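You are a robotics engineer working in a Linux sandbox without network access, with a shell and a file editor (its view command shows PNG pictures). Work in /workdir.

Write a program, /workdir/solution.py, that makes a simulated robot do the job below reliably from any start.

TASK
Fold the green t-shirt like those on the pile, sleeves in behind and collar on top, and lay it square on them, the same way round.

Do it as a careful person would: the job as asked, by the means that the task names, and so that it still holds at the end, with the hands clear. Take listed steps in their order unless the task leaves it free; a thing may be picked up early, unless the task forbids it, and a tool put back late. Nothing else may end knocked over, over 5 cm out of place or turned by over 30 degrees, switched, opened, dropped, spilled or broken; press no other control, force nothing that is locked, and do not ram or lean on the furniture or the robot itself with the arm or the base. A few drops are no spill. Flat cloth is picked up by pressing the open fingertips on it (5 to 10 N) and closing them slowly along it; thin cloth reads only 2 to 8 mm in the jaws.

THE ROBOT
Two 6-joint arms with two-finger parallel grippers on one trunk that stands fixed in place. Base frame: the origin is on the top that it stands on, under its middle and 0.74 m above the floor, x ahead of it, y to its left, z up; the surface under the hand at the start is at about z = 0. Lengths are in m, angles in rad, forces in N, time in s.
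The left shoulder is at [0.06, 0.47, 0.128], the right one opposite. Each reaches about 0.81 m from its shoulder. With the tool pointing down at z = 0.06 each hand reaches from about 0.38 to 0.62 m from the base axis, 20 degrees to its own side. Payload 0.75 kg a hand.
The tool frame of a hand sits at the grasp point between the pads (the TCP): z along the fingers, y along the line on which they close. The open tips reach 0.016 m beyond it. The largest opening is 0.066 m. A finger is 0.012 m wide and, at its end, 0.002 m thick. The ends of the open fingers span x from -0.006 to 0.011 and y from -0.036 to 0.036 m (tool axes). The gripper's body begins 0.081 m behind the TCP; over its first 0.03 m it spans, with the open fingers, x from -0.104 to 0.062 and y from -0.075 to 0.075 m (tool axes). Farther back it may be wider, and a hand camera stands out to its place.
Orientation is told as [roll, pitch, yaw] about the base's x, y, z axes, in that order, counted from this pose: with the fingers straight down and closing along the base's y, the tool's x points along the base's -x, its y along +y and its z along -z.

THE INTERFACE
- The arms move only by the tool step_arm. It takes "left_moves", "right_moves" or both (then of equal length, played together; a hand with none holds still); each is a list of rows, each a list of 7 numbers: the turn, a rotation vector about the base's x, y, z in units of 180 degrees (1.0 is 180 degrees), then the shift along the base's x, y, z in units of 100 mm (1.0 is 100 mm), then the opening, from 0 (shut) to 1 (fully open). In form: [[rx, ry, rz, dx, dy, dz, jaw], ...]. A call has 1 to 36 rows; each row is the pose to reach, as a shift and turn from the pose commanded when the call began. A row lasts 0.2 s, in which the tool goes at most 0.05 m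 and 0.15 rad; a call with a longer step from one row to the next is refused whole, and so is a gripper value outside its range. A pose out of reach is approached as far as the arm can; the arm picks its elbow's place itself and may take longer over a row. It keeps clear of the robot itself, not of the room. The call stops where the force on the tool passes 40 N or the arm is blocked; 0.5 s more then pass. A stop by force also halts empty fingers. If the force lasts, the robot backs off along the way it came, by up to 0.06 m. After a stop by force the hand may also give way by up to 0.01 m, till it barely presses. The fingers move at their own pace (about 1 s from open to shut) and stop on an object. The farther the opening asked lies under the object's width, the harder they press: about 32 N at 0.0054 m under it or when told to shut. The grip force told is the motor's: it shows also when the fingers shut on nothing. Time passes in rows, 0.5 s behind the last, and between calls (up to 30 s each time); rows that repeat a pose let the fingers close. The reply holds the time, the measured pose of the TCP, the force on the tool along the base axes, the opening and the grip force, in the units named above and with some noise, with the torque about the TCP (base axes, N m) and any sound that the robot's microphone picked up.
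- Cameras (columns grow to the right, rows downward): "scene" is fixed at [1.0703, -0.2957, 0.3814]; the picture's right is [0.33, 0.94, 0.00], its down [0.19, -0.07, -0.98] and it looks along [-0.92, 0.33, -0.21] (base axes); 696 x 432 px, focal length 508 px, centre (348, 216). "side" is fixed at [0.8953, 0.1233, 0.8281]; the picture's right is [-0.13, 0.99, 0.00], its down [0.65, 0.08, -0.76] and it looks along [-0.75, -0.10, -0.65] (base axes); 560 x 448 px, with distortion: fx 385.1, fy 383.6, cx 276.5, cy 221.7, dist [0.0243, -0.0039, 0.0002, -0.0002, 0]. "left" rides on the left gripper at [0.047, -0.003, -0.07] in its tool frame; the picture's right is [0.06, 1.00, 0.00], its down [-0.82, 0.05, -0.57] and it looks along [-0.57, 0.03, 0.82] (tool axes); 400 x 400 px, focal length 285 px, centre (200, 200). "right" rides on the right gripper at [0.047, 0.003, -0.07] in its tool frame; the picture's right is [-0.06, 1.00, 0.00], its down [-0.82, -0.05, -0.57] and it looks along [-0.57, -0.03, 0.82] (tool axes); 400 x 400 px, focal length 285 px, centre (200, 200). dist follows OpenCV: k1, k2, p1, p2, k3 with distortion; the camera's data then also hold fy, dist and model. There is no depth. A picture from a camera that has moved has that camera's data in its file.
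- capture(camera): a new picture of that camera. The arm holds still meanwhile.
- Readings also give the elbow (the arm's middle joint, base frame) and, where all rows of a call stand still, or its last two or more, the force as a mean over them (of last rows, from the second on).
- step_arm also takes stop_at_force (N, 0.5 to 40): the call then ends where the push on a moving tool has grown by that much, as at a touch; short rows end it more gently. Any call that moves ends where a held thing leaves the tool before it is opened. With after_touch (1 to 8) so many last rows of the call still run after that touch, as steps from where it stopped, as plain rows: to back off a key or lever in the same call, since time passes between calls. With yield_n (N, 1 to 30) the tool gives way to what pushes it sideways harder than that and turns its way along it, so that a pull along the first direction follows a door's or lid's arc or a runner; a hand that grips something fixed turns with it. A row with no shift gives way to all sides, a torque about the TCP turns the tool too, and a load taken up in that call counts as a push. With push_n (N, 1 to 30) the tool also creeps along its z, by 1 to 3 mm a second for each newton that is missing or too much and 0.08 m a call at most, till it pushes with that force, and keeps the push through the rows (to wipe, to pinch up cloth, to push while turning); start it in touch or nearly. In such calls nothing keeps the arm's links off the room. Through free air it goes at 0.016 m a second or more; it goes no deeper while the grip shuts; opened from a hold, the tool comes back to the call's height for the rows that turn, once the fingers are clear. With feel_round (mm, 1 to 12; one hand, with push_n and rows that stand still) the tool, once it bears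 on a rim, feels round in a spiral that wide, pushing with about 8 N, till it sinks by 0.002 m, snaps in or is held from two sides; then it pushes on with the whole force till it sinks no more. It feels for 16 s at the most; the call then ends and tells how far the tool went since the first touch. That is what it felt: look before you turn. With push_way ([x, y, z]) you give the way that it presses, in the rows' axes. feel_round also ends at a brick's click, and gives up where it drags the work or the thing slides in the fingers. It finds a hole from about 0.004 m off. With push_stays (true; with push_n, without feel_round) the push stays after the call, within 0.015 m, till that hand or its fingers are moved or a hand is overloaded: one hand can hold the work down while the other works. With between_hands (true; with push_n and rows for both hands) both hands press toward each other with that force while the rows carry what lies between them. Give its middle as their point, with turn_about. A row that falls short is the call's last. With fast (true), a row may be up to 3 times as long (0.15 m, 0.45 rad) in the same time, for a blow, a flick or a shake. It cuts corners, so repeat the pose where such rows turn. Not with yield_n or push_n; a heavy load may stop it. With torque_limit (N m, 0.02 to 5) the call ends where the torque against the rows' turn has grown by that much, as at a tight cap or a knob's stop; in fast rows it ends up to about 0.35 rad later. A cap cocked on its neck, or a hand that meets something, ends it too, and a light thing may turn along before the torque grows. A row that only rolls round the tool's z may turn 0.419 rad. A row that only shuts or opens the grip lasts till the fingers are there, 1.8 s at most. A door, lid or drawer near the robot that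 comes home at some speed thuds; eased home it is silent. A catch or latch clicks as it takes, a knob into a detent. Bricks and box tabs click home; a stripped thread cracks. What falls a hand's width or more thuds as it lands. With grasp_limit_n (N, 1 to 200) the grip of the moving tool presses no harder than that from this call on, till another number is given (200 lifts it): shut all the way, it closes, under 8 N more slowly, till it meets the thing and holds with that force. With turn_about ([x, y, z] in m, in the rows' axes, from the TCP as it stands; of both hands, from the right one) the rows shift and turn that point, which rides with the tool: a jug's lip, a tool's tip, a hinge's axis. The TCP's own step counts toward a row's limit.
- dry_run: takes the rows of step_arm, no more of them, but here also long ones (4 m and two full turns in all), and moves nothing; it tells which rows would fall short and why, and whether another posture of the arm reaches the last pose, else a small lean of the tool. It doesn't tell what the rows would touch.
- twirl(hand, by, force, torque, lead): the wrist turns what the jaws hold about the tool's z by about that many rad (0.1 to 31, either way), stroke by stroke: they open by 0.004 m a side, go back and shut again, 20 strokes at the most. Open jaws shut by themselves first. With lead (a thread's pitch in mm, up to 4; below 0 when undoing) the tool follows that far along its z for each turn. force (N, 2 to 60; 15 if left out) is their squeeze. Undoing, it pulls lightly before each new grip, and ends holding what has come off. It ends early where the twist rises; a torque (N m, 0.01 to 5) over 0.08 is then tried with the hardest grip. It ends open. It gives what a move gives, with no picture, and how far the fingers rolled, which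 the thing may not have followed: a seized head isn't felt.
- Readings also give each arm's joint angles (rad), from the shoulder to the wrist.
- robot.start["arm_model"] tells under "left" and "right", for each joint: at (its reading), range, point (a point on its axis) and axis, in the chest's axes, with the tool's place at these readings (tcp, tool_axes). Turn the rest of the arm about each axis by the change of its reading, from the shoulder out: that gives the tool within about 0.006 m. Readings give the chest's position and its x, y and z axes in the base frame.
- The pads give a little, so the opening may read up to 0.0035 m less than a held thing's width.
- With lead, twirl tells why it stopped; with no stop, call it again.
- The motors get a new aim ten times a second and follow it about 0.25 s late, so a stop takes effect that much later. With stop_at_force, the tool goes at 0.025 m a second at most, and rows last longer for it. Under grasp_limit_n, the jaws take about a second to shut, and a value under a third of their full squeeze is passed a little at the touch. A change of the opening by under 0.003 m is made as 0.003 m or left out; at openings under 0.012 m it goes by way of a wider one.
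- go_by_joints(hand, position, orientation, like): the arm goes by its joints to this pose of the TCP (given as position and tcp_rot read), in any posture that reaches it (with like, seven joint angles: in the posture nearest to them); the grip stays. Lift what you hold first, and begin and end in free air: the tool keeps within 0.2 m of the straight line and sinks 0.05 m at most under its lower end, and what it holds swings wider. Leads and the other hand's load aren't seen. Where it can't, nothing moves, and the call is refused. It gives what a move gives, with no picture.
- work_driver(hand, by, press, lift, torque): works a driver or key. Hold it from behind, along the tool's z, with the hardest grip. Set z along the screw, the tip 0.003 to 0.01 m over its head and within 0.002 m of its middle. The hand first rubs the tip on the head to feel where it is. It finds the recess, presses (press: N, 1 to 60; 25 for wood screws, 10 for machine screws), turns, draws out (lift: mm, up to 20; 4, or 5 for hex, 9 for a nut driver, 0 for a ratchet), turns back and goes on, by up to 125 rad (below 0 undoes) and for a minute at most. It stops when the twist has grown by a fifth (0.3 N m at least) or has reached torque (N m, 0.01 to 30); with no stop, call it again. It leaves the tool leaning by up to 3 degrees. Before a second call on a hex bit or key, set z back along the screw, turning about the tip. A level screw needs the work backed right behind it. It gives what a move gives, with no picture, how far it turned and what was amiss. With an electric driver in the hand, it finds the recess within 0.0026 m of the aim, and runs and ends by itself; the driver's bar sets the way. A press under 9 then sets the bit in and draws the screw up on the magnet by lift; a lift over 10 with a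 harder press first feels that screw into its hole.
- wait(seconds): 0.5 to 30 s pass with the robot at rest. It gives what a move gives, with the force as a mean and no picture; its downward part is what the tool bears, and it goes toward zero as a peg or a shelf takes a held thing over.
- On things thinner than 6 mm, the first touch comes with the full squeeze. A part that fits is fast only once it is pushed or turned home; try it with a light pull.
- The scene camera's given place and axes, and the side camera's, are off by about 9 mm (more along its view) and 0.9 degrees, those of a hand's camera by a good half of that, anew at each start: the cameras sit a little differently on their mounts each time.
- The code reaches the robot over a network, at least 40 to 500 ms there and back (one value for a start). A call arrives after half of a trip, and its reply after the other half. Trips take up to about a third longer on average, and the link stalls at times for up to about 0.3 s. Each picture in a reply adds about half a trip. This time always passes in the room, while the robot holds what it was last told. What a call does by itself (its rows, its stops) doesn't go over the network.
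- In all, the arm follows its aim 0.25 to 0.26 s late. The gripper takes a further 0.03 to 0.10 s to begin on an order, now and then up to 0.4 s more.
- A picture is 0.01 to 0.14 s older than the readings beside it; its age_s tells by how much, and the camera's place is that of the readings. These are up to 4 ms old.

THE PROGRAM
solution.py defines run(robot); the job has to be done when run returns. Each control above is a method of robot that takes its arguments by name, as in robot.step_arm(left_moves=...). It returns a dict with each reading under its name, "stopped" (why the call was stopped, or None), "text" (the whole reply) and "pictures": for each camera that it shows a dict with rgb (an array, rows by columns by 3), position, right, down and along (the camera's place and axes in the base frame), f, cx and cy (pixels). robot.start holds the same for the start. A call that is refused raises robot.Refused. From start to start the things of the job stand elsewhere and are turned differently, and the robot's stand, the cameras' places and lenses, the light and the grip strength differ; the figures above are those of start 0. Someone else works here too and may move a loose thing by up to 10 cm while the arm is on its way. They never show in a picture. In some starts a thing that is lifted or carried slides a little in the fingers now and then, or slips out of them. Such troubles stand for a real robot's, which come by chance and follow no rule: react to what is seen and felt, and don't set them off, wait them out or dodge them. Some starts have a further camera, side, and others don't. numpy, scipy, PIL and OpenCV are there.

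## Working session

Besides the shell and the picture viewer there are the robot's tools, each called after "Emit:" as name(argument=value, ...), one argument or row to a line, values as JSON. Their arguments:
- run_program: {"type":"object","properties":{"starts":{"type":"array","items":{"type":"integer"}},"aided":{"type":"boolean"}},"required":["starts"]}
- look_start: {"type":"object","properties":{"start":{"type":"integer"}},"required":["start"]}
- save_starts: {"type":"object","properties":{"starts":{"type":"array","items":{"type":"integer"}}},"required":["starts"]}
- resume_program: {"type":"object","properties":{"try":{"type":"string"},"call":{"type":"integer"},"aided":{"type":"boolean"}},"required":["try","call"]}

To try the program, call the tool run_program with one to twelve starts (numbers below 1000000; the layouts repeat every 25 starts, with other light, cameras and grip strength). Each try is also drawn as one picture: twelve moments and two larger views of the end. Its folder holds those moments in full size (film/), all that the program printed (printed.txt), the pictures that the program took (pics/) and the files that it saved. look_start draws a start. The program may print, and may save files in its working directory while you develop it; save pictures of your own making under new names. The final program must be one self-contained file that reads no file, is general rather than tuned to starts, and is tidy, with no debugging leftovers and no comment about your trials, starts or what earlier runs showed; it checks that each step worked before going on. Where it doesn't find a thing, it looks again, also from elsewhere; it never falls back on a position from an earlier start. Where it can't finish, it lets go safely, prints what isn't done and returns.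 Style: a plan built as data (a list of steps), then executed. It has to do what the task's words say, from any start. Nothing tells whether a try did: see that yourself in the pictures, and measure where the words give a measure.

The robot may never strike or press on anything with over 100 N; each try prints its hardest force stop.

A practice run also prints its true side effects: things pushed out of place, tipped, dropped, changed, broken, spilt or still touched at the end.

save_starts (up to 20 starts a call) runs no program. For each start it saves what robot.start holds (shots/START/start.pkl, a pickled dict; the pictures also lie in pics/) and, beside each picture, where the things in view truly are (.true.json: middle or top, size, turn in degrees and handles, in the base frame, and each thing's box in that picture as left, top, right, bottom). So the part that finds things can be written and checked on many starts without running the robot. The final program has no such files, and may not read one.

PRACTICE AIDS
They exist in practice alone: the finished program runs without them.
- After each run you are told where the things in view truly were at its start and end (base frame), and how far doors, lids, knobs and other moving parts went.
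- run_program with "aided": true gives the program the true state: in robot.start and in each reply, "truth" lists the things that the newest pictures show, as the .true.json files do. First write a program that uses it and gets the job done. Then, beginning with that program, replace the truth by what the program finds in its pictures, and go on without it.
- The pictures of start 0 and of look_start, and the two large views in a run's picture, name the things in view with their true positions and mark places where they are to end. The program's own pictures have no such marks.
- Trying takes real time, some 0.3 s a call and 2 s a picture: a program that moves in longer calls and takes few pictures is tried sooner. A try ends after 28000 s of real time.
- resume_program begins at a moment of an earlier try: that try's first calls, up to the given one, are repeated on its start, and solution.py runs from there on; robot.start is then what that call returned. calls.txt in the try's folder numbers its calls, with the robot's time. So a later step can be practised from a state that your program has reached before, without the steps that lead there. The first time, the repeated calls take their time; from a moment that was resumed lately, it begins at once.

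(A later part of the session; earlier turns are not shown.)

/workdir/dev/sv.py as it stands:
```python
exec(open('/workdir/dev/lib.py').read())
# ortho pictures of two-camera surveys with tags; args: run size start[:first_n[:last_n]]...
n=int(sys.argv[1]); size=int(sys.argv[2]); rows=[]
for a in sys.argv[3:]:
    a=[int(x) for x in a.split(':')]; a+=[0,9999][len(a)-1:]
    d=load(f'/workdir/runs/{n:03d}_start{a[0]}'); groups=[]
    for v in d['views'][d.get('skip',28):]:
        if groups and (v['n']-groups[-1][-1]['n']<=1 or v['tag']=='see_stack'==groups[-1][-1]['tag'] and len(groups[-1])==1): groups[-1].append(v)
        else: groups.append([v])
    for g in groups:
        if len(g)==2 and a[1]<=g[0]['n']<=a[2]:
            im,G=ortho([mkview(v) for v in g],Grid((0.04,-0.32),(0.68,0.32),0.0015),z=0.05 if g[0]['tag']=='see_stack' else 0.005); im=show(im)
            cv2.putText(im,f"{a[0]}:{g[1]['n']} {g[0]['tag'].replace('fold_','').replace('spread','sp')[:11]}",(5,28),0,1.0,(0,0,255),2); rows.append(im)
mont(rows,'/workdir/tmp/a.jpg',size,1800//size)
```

View /workdir/tmp/a.jpg

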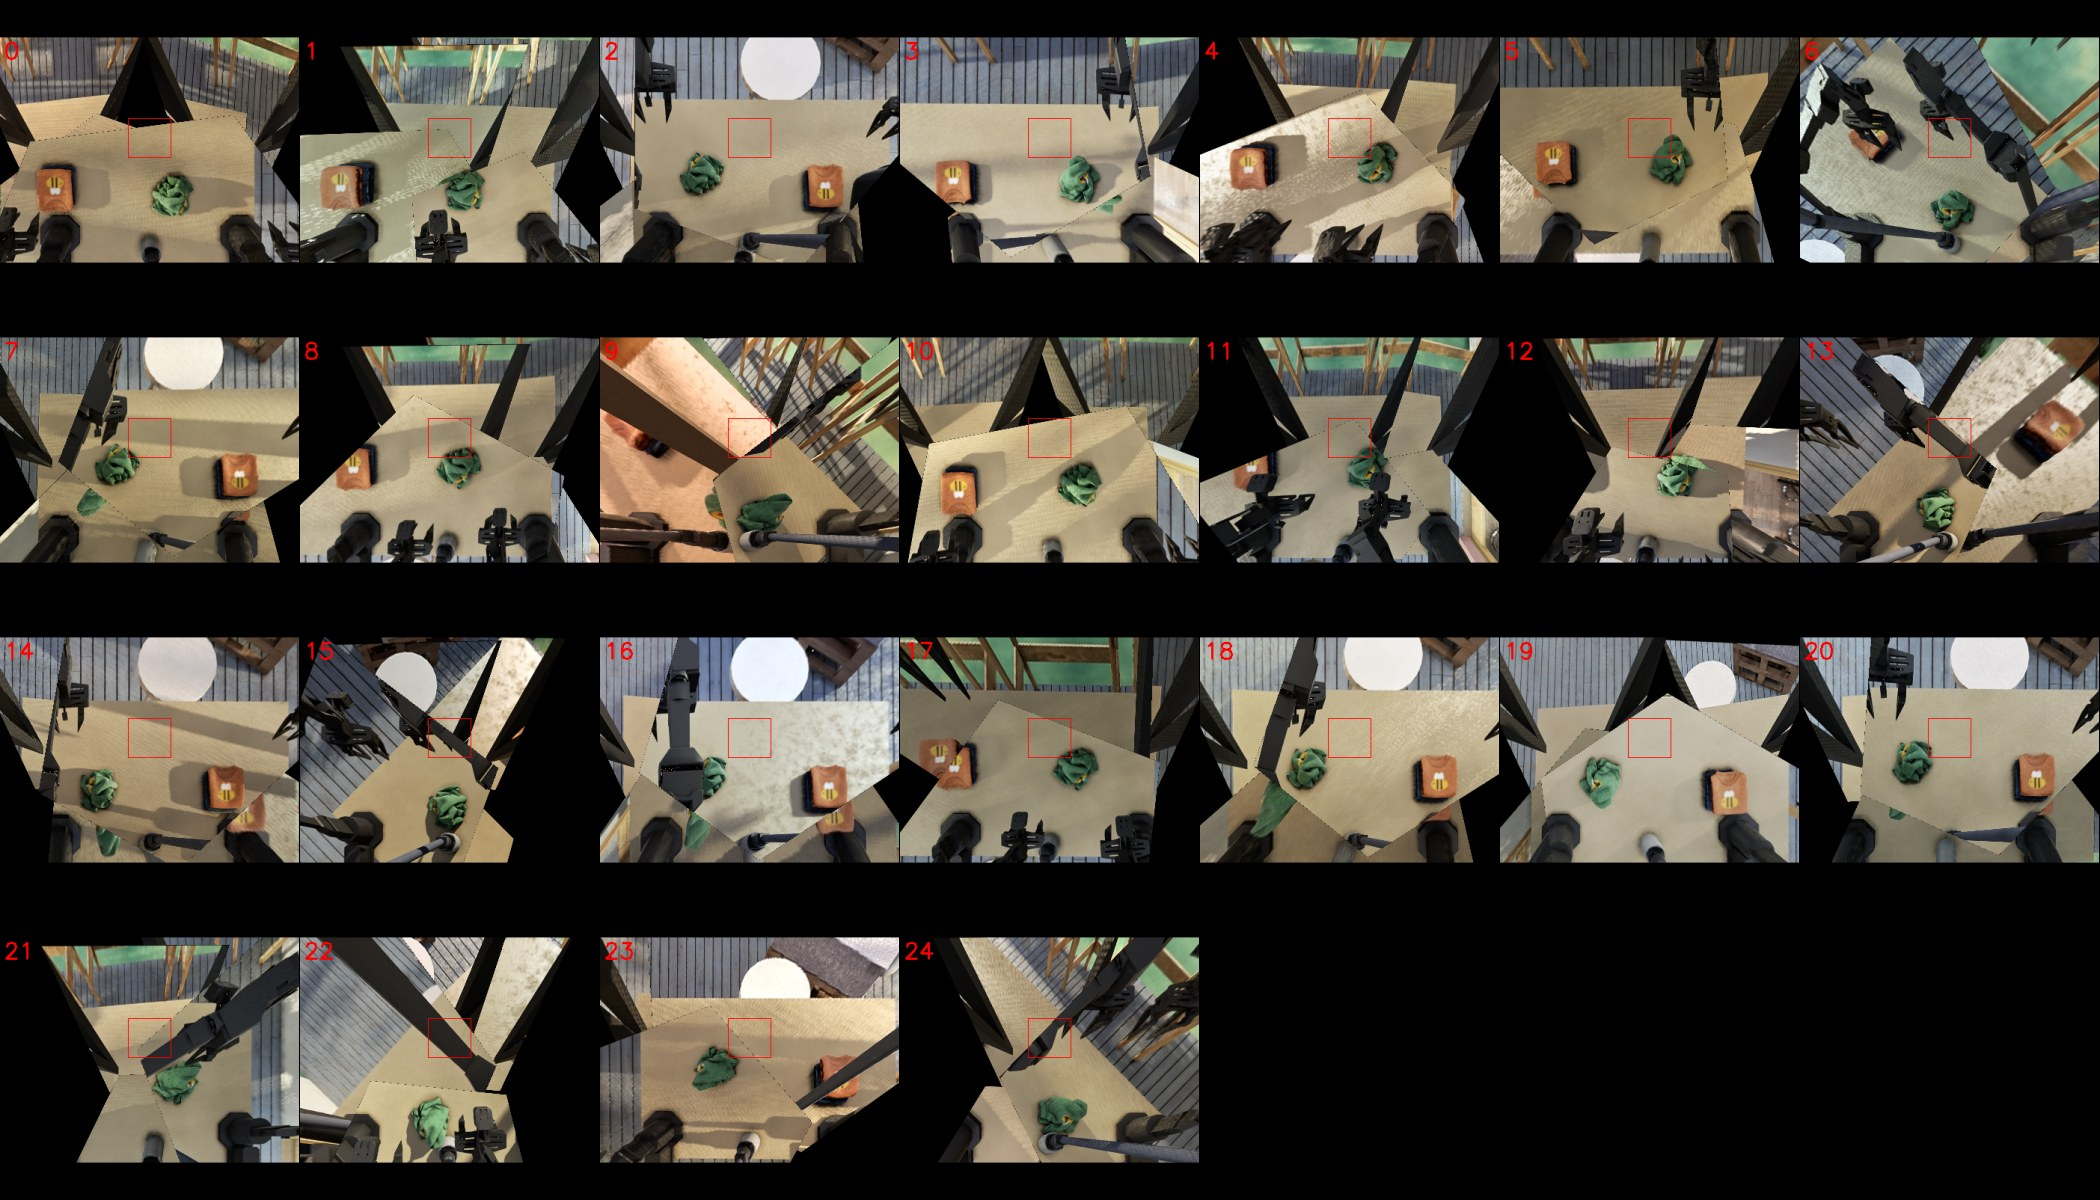

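```bash
cd /workdir; grep -h "TEXT" runs/01[789]*/log.txt | sed 's/[0-9.-]\+/N/g' | cut -c1-170 | sort | uniq -c | sort -rn | head -20; grep -H "^!!\|^setback" runs/01[89]*/log.txt | cut -c1-200 | head -50; for r in runs/019*; do echo $r; grep "^SHIRT\|^>> \(spread\|lay_by\)\|^HEMLAY" $r/log.txt | cut -c1-150 | head -14; done | head -150
```

```text
    411       TEXT ["left joints allow a turn about the tool's z of: [N, N]"]
    319       TEXT ["right joints allow a turn about the tool's z of: [N, N]"]
    180       TEXT ["left joints allow a turn about the tool's z of: [N, N]", "right joints allow a turn about the tool's z of: [N, N]"]
      6       TEXT ["right joints allow a turn about the tool's z of: [N, N]", 'stopped in row N (right hand): the force on the tool passed its limit at N N (the readings are fro
      4       TEXT ['stopped in row N (left hand): the force on the tool passed its limit at N N (the readings are from after the stop); the commanded pose is now the mea']
      4       TEXT ['left hand out of reach, approached as far as the arm can: row N (row N: the arm would meet the other arm; short by N m and N rad)', 'right hand out of reach,
      4       TEXT ["right hand out of reach, approached as far as the arm can: row N (row N: the arm would meet the robot's body; short by N m and N rad)"]
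      3       TEXT ['stopped in row N (right hand): the force on the tool passed its limit at N N (the readings are from after the stop) (hand on the other arm); the comm']
      3       TEXT ['right hand out of reach, approached as far as the arm can: row N (row N: the arm would meet the other arm; short by N m and N rad)']
      2       TEXT ['left hand out of reach, approached as far as the arm can: row N (row N: the arm is stretched; short by N m and N rad)']
      1       TEXT ['stopped in row N (right hand): the held thing left the tool; the commanded pose is now the measured one']
      1       TEXT ['left hand out of reach, approached as far as the arm can: row N (row N: the arm would meet the other arm; short by N m and N rad)']
runs/018_start9/log.txt:!! spread_by_ends Trouble('lost sight of the shirt')
runs/018_start9/log.txt:!! spread_by_ends Trouble('lost sight of the shirt')
runs/018_start92/log.txt:!! spread_by_ends Miss('the fingers shut on nothing')
runs/018_start94/log.txt:!! spread_by_ends Miss('the fingers shut on nothing')
runs/018_start97/log.txt:!! spread_by_ends Trouble('lost sight of the shirt')
runs/019_start14/log.txt:!! draw_parcel Miss('the fingers shut on nothing')
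runs/019_start14/log.txt:setback in 'lay the shirt on the pile': the fingers shut on nothing
runs/019_start14/log.txt:!! draw_parcel Miss('the fingers shut on nothing')
runs/019_start14/log.txt:setback in 'lay the shirt on the pile': the fingers shut on nothing
runs/019_start3/log.txt:!! return_pile Trouble('the pile does not go where it is pushed')
runs/019_start3/log.txt:setback in 'slide the pile back to its place': the pile does not go where it is pushed
runs/019_start33/log.txt:setback in 'draw the sleeves out': the shirt no longer lies flat
runs/019_start33/log.txt:setback in 'draw the sleeves out': the shirt no longer lies flat
runs/019_start40/log.txt:setback in 'lay the shirt flat, face down': could not get the shirt to lie flat
runs/019_start41/log.txt:!! spread_again Trouble('stopped in row 1 (right hand): the held thing left the tool; the commanded pose is now the measured one')
runs/019_start60/log.txt:setback in 'draw the sleeves out': the shirt no longer lies flat
runs/019_start60/log.txt:!! fold_in_half Miss('the fingers shut on nothing')
runs/019_start60/log.txt:setback in 'fold the shirt in half, collar on top': the fingers shut on nothing
runs/019_start60/log.txt:!! fold_in_half Miss('the fingers shut on nothing')
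runs/019_start60/log.txt:setback in 'fold the shirt in half, collar on top': the fingers shut on nothing
runs/019_start60/log.txt:!! fold_in_half Miss('the fingers shut on nothing')
runs/019_start60/log.txt:setback in 'fold the shirt in half, collar on top': the fingers shut on nothing
runs/019_start62/log.txt:!! fold_in_half Trouble('an arm could not get where it had to go')
runs/019_start62/log.txt:setback in 'fold the shirt in half, collar on top': an arm could not get where it had to go
runs/019_start68/log.txt:setback in 'lay the shirt flat, face down': could not get the shirt to lie flat
runs/019_start92/log.txt:!! fold_in_half Miss('the fingers shut on nothing')
runs/019_start92/log.txt:setback in 'fold the shirt in half, collar on top': the fingers shut on nothing
runs/019_start92/log.txt:!! fold_in_half Miss('the fingers shut on nothing')
runs/019_start92/log.txt:setback in 'fold the shirt in half, collar on top': the fingers shut on nothing
runs/019_start92/log.txt:!! fold_in_half Trouble('an arm could not get where it had to go')
runs/019_start92/log.txt:setback in 'fold the shirt in half, collar on top': an arm could not get where it had to go
runs/019_start92/log.txt:setback in 'lay the shirt flat, face down': an arm could not get where it had to go
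runs/019_start94/log.txt:!! fold_in_half Trouble('stopped in row 3 (right hand): the force on the tool passed its limit at 43 N (the readings are from after the stop) (hand on the other arm); the comm
runs/019_start94/log.txt:setback in 'fold the shirt in half, collar on top': stopped in row 3 (right hand): the force on the tool passed its limit at 43 N (the readings are from after the stop) (hand 
runs/019_start97/log.txt:!! draw_parcel Miss('the fingers shut on nothing')
runs/019_start97/log.txt:setback in 'lay the shirt on the pile': the fingers shut on nothing
runs/019_start97/log.txt:!! draw_parcel Miss('the fingers shut on nothing')
runs/019_start97/log.txt:setback in 'lay the shirt on the pile': the fingers shut on nothing
runs/019_start97/log.txt:!! draw_parcel Miss('the fingers shut on nothing')
runs/019_start97/log.txt:setback in 'lay the shirt on the pile': the fingers shut on nothing
runs/019_start97/log.txt:!! draw_parcel Miss('the fingers shut on nothing')
runs/019_start97/log.txt:setback in 'lay the shirt on the pile': the fingers shut on nothing
runs/019_start14
SHIRT #46 t=77.0 area 0.032 bee 0.0000 misfit 0.383 L 0.174 up 1.08 hem [0.239 0.21 ] reach [np.float64(0.096), np.float64(0.128)] top [np.float64(-0.
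>> spread_by_ends 2
SHIRT #89 t=173.5 area 0.092 bee 0.0013 misfit 0.157 L 0.248 up 3.07 hem [ 0.41  -0.003] reach [np.float64(0.266), np.float64(0.157)] top [np.float64(
>> spread_again
SHIRT #103 t=207.5 area 0.081 bee 0.0000 misfit 0.135 L 0.237 up 3.14 hem [0.423 0.015] reach [np.float64(0.226), np.float64(0.236)] top [np.float64(-
>> spread_again
SHIRT #118 t=245.0 area 0.058 bee 0.0000 misfit 0.251 L 0.328 up -1.86 hem [0.298 0.162] reach [np.float64(0.122), np.float64(0.068)] top [np.float64(
>> spread_again
SHIRT #134 t=280.5 area 0.073 bee 0.0026 misfit 0.082 L 0.209 up -3.08 hem [ 0.387 -0.022] reach [np.float64(0.138), np.float64(0.258)] top [np.float6
>> lay_by_hem False
HEMLAY Lay(line=array([1., 0.]), hem=array([ 0.32, -0.05]), up=array([0., 1.]), room=0.2) False
SHIRT #145 t=313.3 area 0.095 bee 0.0000 misfit 0.054 L 0.301 up 1.74 hem [ 0.337 -0.071] reach [np.float64(0.141), np.float64(0.219)] top [np.float64
>> lay_by_hem True
HEMLAY Lay(line=array([0., 1.]), hem=array([0.59 , 0.022]), up=array([-1., -0.]), room=0.46) True
runs/019_start3
SHIRT #46 t=72.0 area 0.031 bee 0.0008 misfit 0.354 L 0.140 up -2.39 hem [ 0.39  -0.125] reach [np.float64(0.104), np.float64(0.141)] top [np.float64(
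>> spread_by_ends 2
SHIRT #88 t=164.2 area 0.104 bee 0.0000 misfit 0.047 L 0.329 up 3.02 hem [0.462 0.   ] reach [np.float64(0.217), np.float64(0.235)] top [np.float64(-0
>> lay_by_hem True
HEMLAY Lay(line=array([0., 1.]), hem=array([0.145, 0.02 ]), up=array([1., 0.]), room=0.46) True
SHIRT #99 t=191.7 area 0.104 bee 0.0000 misfit 0.154 L 0.407 up -0.04 hem [0.126 0.054] reach [np.float64(0.116), np.float64(0.186)] top [np.float64(-
>> lay_by_hem False
HEMLAY Lay(line=array([0., 1.]), hem=array([0.145, 0.02 ]), up=array([1., 0.]), room=0.46) False
SHIRT #111 t=222.2 area 0.138 bee 0.0000 misfit 0.042 L 0.421 up 0.00 hem [0.122 0.017] reach [np.float64(0.238), np.float64(0.212)] top [np.float64(-
SHIRT #125 t=244.7 area 0.142 bee 0.0000 misfit 0.044 L 0.415 up -0.00 hem [0.127 0.019] reach [np.float64(0.244), np.float64(0.25)] top [np.float64(-
SHIRT #136 t=272.6 area 0.104 bee 0.0000 misfit 0.105 L 0.384 up 2.80 hem [ 0.493 -0.095] reach [np.float64(0.147), np.float64(0.123)] top [np.float64
SHIRT #147 t=297.0 area 0.105 bee 0.0000 misfit 0.103 L 0.400 up 2.70 hem [ 0.501 -0.093] reach [np.float64(0.184), np.float64(0.099)] top [np.float64
SHIRT #158 t=322.6 area 0.103 bee 0.0000 misfit 0.100 L 0.384 up 2.74 hem [ 0.494 -0.094] reach [np.float64(0.169), np.float64(0.118)] top [np.float64
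SHIRT #170 t=353.0 area 0.072 bee 0.0000 misfit 0.302 L 0.169 up -1.49 hem [0.297 0.098] reach [np.float64(0.258), np.float64(0.171)] top [np.float64(
runs/019_start33
SHIRT #46 t=74.7 area 0.031 bee 0.0001 misfit 0.363 L 0.144 up -2.62 hem [ 0.492 -0.059] reach [np.float64(0.09), np.float64(0.146)] top [np.float64(-
>> spread_by_ends 2
SHIRT #85 t=171.1 area 0.080 bee 0.0025 misfit 0.139 L 0.222 up -2.82 hem [0.392 0.018] reach [np.float64(0.141), np.float64(0.24)] top [np.float64(0.
>> spread_again
SHIRT #101 t=209.0 area 0.096 bee 0.0000 misfit 0.042 L 0.283 up -3.13 hem [0.475 0.002] reach [np.float64(0.219), np.float64(0.245)] top [np.float64(
>> lay_by_hem True
HEMLAY Lay(line=array([0., 1.]), hem=array([0.145, 0.02 ]), up=array([1., 0.]), room=0.46) True
SHIRT #112 t=239.1 area 0.097 bee 0.0032 misfit 0.102 L 0.377 up 0.04 hem [ 0.136 -0.009] reach [np.float64(0.165), np.float64(0.123)] top [np.float64
>> lay_by_hem True
HEMLAY Lay(line=array([-1., -0.]), hem=array([0.32, 0.05]), up=array([-0., -1.]), room=0.2) True
SHIRT #123 t=267.8 area 0.078 bee 0.0000 misfit 0.108 L 0.295 up -0.31 hem [ 0.207 -0.039] reach [np.float64(0.184), np.float64(0.137)] top [np.float6
>> lay_by_hem False
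HEMLAY Lay(line=array([0., 1.]), hem=array([0.145, 0.02 ]), up=array([1., 0.]), room=0.46) False
SHIRT #135 t=298.4 area 0.114 bee 0.0000 misfit 0.089 L 0.365 up -1.45 hem [0.257 0.188] reach [np.float64(0.247), np.float64(0.179)] top [np.float64(
runs/019_start40
SHIRT #46 t=63.4 area 0.030 bee 0.0000 misfit 0.392 L 0.140 up 1.55 hem [ 0.151 -0.049] reach [np.float64(0.084), np.float64(0.139)] top [np.float64(-
>> spread_by_ends 2
SHIRT #85 t=149.2 area 0.075 bee 0.0000 misfit 0.147 L 0.236 up -2.22 hem [0.326 0.124] reach [np.float64(0.192), np.float64(0.118)] top [np.float64(0
>> spread_again
SHIRT #99 t=179.9 area 0.055 bee 0.0000 misfit 0.242 L 0.110 up -0.39 hem [0.195 0.004] reach [np.float64(0.224), np.float64(0.184)] top [np.float64(0
>> spread_again
SHIRT #115 t=215.3 area 0.038 bee 0.0014 misfit 0.395 L 0.133 up -2.42 hem [0.272 0.119] reach [np.float64(0.127), np.float64(0.124)] top [np.float64(
>> spread_again
SHIRT #132 t=252.4 area 0.059 bee 0.0000 misfit 0.193 L 0.133 up -0.32 hem [ 0.198 -0.029] reach [np.float64(0.274), np.float64(0.182)] top [np.float6
>> spread_again
SHIRT #147 t=284.2 area 0.045 bee 0.0000 misfit 0.371 L 0.106 up -2.67 hem [0.264 0.139] reach [np.float64(0.198), np.float64(0.124)] top [np.float64(
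>> spread_again
SHIRT #163 t=319.5 area 0.073 bee 0.0000 misfit 0.186 L 0.202 up 0.06 hem [ 0.208 -0.042] reach [np.float64(0.193), np.float64(0.148)] top [np.float64
>> spread_again
runs/019_start41
SHIRT #46 t=68.3 area 0.032 bee 0.0001 misfit 0.391 L 0.172 up 0.82 hem [0.294 0.187] reach [np.float64(0.092), np.float64(0.13)] top [np.float64(-0.1
>> spread_by_ends 2
SHIRT #87 t=163.8 area 0.090 bee 0.0000 misfit 0.179 L 0.221 up -2.91 hem [0.396 0.001] reach [np.float64(0.212), np.float64(0.261)] top [np.float64(0
>> spread_again
SHIRT #101 t=200.2 area 0.069 bee 0.0000 misfit 0.233 L 0.208 up -2.94 hem [0.395 0.018] reach [np.float64(0.185), np.float64(0.221)] top [np.float64(
>> spread_again
SHIRT #117 t=238.3 area 0.052 bee 0.0000 misfit 0.221 L 0.162 up 2.34 hem [ 0.273 -0.081] reach [np.float64(0.141), np.float64(0.146)] top [np.float64
>> spread_again
SHIRT #133 t=274.6 area 0.039 bee 0.0000 misfit 0.350 L 0.105 up 0.81 hem [ 0.214 -0.038] reach [np.float64(0.1), np.float64(0.177)] top [np.float64(0
>> spread_again
SHIRT #151 t=309.8 area 0.024 bee 0.0000 misfit 0.441 L 0.111 up -2.86 hem [0.449 0.302] reach [np.float64(0.113), np.float64(0.101)] top [np.float64(
>> spread_by_ends 2
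SHIRT #187 t=389.4 area 0.108 bee 0.0036 misfit 0.174 L 0.331 up -2.57 hem [0.458 0.045] reach [np.float64(0.117), np.float64(0.269)] top [np.float64(
>> spread_again
runs/019_start60
SHIRT #46 t=56.7 area 0.032 bee 0.0011 misfit 0.341 L 0.116 up -2.35 hem [ 0.375 -0.131] reach [np.float64(0.12), np.float64(0.119)] top [np.float64(-
>> spread_by_ends 2
SHIRT #84 t=134.2 area 0.076 bee 0.0000 misfit 0.091 L 0.215 up 3.06 hem [0.399 0.096] reach [np.float64(0.264), np.float64(0.151)] top [np.float64(0.
>> lay_by_hem True
HEMLAY Lay(line=array([0., 1.]), hem=array([0.145, 0.02 ]), up=array([1., 0.]), room=0.46) True
SHIRT #95 t=160.5 area 0.107 bee 0.0000 misfit 0.103 L 0.365 up -0.11 hem [0.128 0.059] reach [np.float64(0.179), np.float64(0.23)] top [np.float64(-0
>> lay_by_hem False
HEMLAY Lay(line=array([0., 1.]), hem=array([0.145, 0.02 ]), up=array([1., 0.]), room=0.46) False
SHIRT #107 t=187.8 area 0.120 bee 0.0000 misfit 0.047 L 0.372 up -0.17 hem [0.133 0.013] reach [np.float64(0.247), np.float64(0.183)] top [np.float64(
>> lay_by_hem False
HEMLAY Lay(line=array([0., 1.]), hem=array([0.145, 0.02 ]), up=array([1., 0.]), room=0.46) False
SHIRT #119 t=214.6 area 0.122 bee 0.0000 misfit 0.051 L 0.376 up -0.11 hem [0.128 0.007] reach [np.float64(0.251), np.float64(0.185)] top [np.float64(
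>> spread_by_ends 1
SHIRT #144 t=270.2 area 0.081 bee 0.0000 misfit 0.211 L 0.193 up -3.05 hem [ 0.379 -0.031] reach [np.float64(0.174), np.float64(0.247)] top [np.float6
runs/019_start62
SHIRT #46 t=77.8 area 0.031 bee 0.0005 misfit 0.355 L 0.134 up -2.11 hem [ 0.43  -0.124] reach [np.float64(0.085), np.float64(0.149)] top [np.float64(
>> spread_by_ends 2
SHIRT #84 t=165.0 area 0.071 bee 0.0001 misfit 0.150 L 0.213 up -2.10 hem [0.273 0.173] reach [np.float64(0.173), np.float64(0.102)] top [np.float64(0
>> spread_again
SHIRT #98 t=203.5 area 0.055 bee 0.0002 misfit 0.214 L 0.277 up -1.73 hem [0.313 0.186] reach [np.float64(0.081), np.float64(0.111)] top [np.float64(-
>> spread_again
SHIRT #114 t=241.6 area 0.040 bee 0.0007 misfit 0.298 L 0.084 up -0.72 hem [0.244 0.169] reach [np.float64(0.168), np.float64(0.176)] top [np.float64(
>> spread_again
SHIRT #128 t=279.4 area 0.098 bee 0.0000 misfit 0.123 L 0.347 up 1.68 hem [ 0.313 -0.168] reach [np.float64(0.121), np.float64(0.15)] top [np.float64(
>> spread_again
SHIRT #143 t=318.2 area 0.079 bee 0.0015 misfit 0.188 L 0.220 up 2.79 hem [ 0.396 -0.011] reach [np.float64(0.273), np.float64(0.142)] top [np.float64
>> spread_again
SHIRT #159 t=359.1 area 0.085 bee 0.0000 misfit 0.035 L 0.254 up -3.09 hem [0.432 0.012] reach [np.float64(0.238), np.float64(0.23)] top [np.float64(-
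>> lay_by_hem True
runs/019_start68
SHIRT #46 t=59.0 area 0.032 bee 0.0001 misfit 0.382 L 0.166 up 0.76 hem [0.34  0.199] reach [np.float64(0.115), np.float64(0.128)] top [np.float64(-0.
>> spread_by_ends 2
SHIRT #87 t=145.2 area 0.057 bee 0.0008 misfit 0.295 L 0.135 up -2.54 hem [0.279 0.006] reach [np.float64(0.194), np.float64(0.199)] top [np.float64(0
>> spread_again
SHIRT #101 t=177.8 area 0.098 bee 0.0000 misfit 0.182 L 0.312 up 1.88 hem [ 0.362 -0.12 ] reach [np.float64(0.131), np.float64(0.138)] top [np.float64
>> spread_again
SHIRT #117 t=214.3 area 0.088 bee 0.0000 misfit 0.095 L 0.275 up -2.94 hem [ 0.448 -0.002] reach [np.float64(0.13), np.float64(0.259)] top [np.float64
>> lay_by_hem False
HEMLAY Lay(line=array([0., 1.]), hem=array([ 0.59, -0.02]), up=array([-1., -0.]), room=0.46) False
SHIRT #129 t=247.1 area 0.123 bee 0.0031 misfit 0.078 L 0.376 up 3.07 hem [0.601 0.028] reach [np.float64(0.203), np.float64(0.169)] top [np.float64(-
>> lay_by_hem False
HEMLAY Lay(line=array([1., 0.]), hem=array([ 0.32, -0.05]), up=array([0., 1.]), room=0.2) False
SHIRT #140 t=271.9 area 0.085 bee 0.0013 misfit 0.081 L 0.255 up 1.43 hem [ 0.32  -0.071] reach [np.float64(0.185), np.float64(0.174)] top [np.float64
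>> lay_by_hem True
runs/019_start9
SHIRT #46 t=60.8 area 0.029 bee 0.0011 misfit 0.400 L 0.149 up -2.25 hem [ 0.167 -0.006] reach [np.float64(0.104), np.float64(0.107)] top [np.float64(
>> spread_by_ends 2
SHIRT #85 t=144.4 area 0.089 bee 0.0000 misfit 0.172 L 0.319 up 1.84 hem [ 0.338 -0.101] reach [np.float64(0.11), np.float64(0.156)] top [np.float64(-
>> spread_again
SHIRT #100 t=179.1 area 0.083 bee 0.0013 misfit 0.148 L 0.264 up 3.03 hem [0.441 0.024] reach [np.float64(0.204), np.float64(0.207)] top [np.float64(-
>> spread_again
SHIRT #115 t=211.4 area 0.041 bee 0.0000 misfit 0.385 L 0.231 up 2.19 hem [ 0.322 -0.083] reach [np.float64(0.136), np.float64(0.13)] top [np.float64(
>> spread_again
SHIRT #131 t=241.6 area 0.045 bee 0.0014 misfit 0.246 L 0.203 up -0.27 hem [0.161 0.092] reach [np.float64(0.159), np.float64(0.196)] top [np.float64(
>> spread_again
SHIRT #146 t=273.8 area 0.084 bee 0.0020 misfit 0.073 L 0.315 up 0.12 hem [0.201 0.027] reach [np.float64(0.115), np.float64(0.194)] top [np.float64(-
>> lay_by_hem True
HEMLAY Lay(line=array([-1., -0.]), hem=array([0.32, 0.05]), up=array([-0., -1.]), room=0.2) True
SHIRT #157 t=299.1 area 0.075 bee 0.0000 misfit 0.134 L 0.287 up -0.25 hem [ 0.181 -0.052] reach [np.float64(0.215), np.float64(0.147)] top [np.float6
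runs/019_start92
SHIRT #46 t=57.7 area 0.032 bee 0.0001 misfit 0.315 L 0.142 up -2.66 hem [ 0.485 -0.144] reach [np.float64(0.105), np.float64(0.149)] top [np.float64(
>> spread_by_ends 2
SHIRT #90 t=140.3 area 0.102 bee 0.0035 misfit 0.175 L 0.278 up 2.66 hem [0.425 0.034] reach [np.float64(0.24), np.float64(0.15)] top [np.float64(-0.0
>> spread_again
SHIRT #106 t=173.1 area 0.095 bee 0.0000 misfit 0.035 L 0.271 up 3.02 hem [0.454 0.044] reach [np.float64(0.235), np.float64(0.223)] top [np.float64(0
>> lay_by_hem True
HEMLAY Lay(line=array([0., 1.]), hem=array([0.145, 0.02 ]), up=array([1., 0.]), room=0.46) True
SHIRT #117 t=198.4 area 0.097 bee 0.0035 misfit 0.066 L 0.371 up -0.01 hem [0.136 0.014] reach [np.float64(0.162), np.float64(0.151)] top [np.float64(
>> lay_by_hem True
HEMLAY Lay(line=array([-1., -0.]), hem=array([0.32, 0.05]), up=array([-0., -1.]), room=0.2) True
SHIRT #128 t=222.1 area 0.076 bee 0.0000 misfit 0.047 L 0.274 up -0.13 hem [ 0.199 -0.028] reach [np.float64(0.136), np.float64(0.157)] top [np.float6
>> lay_by_hem False
HEMLAY Lay(line=array([0., 1.]), hem=array([0.145, 0.02 ]), up=array([1., 0.]), room=0.46) False
SHIRT #140 t=248.6 area 0.134 bee 0.0000 misfit 0.056 L 0.395 up -1.46 hem [0.267 0.201] reach [np.float64(0.248), np.float64(0.206)] top [np.float64(
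```

```bash
cd /workdir; mkdir -p old/v023 && cp src/*.py old/v023/; python dev/sv.py 19 150 14:40:150 3:40:112 33:40:140 40:40:240 41:40:260 60:40:150 62:40:175 68:40:130 9:40:150 92:40:120 94:40:145 97:40:150
```

```text
(no output)
```

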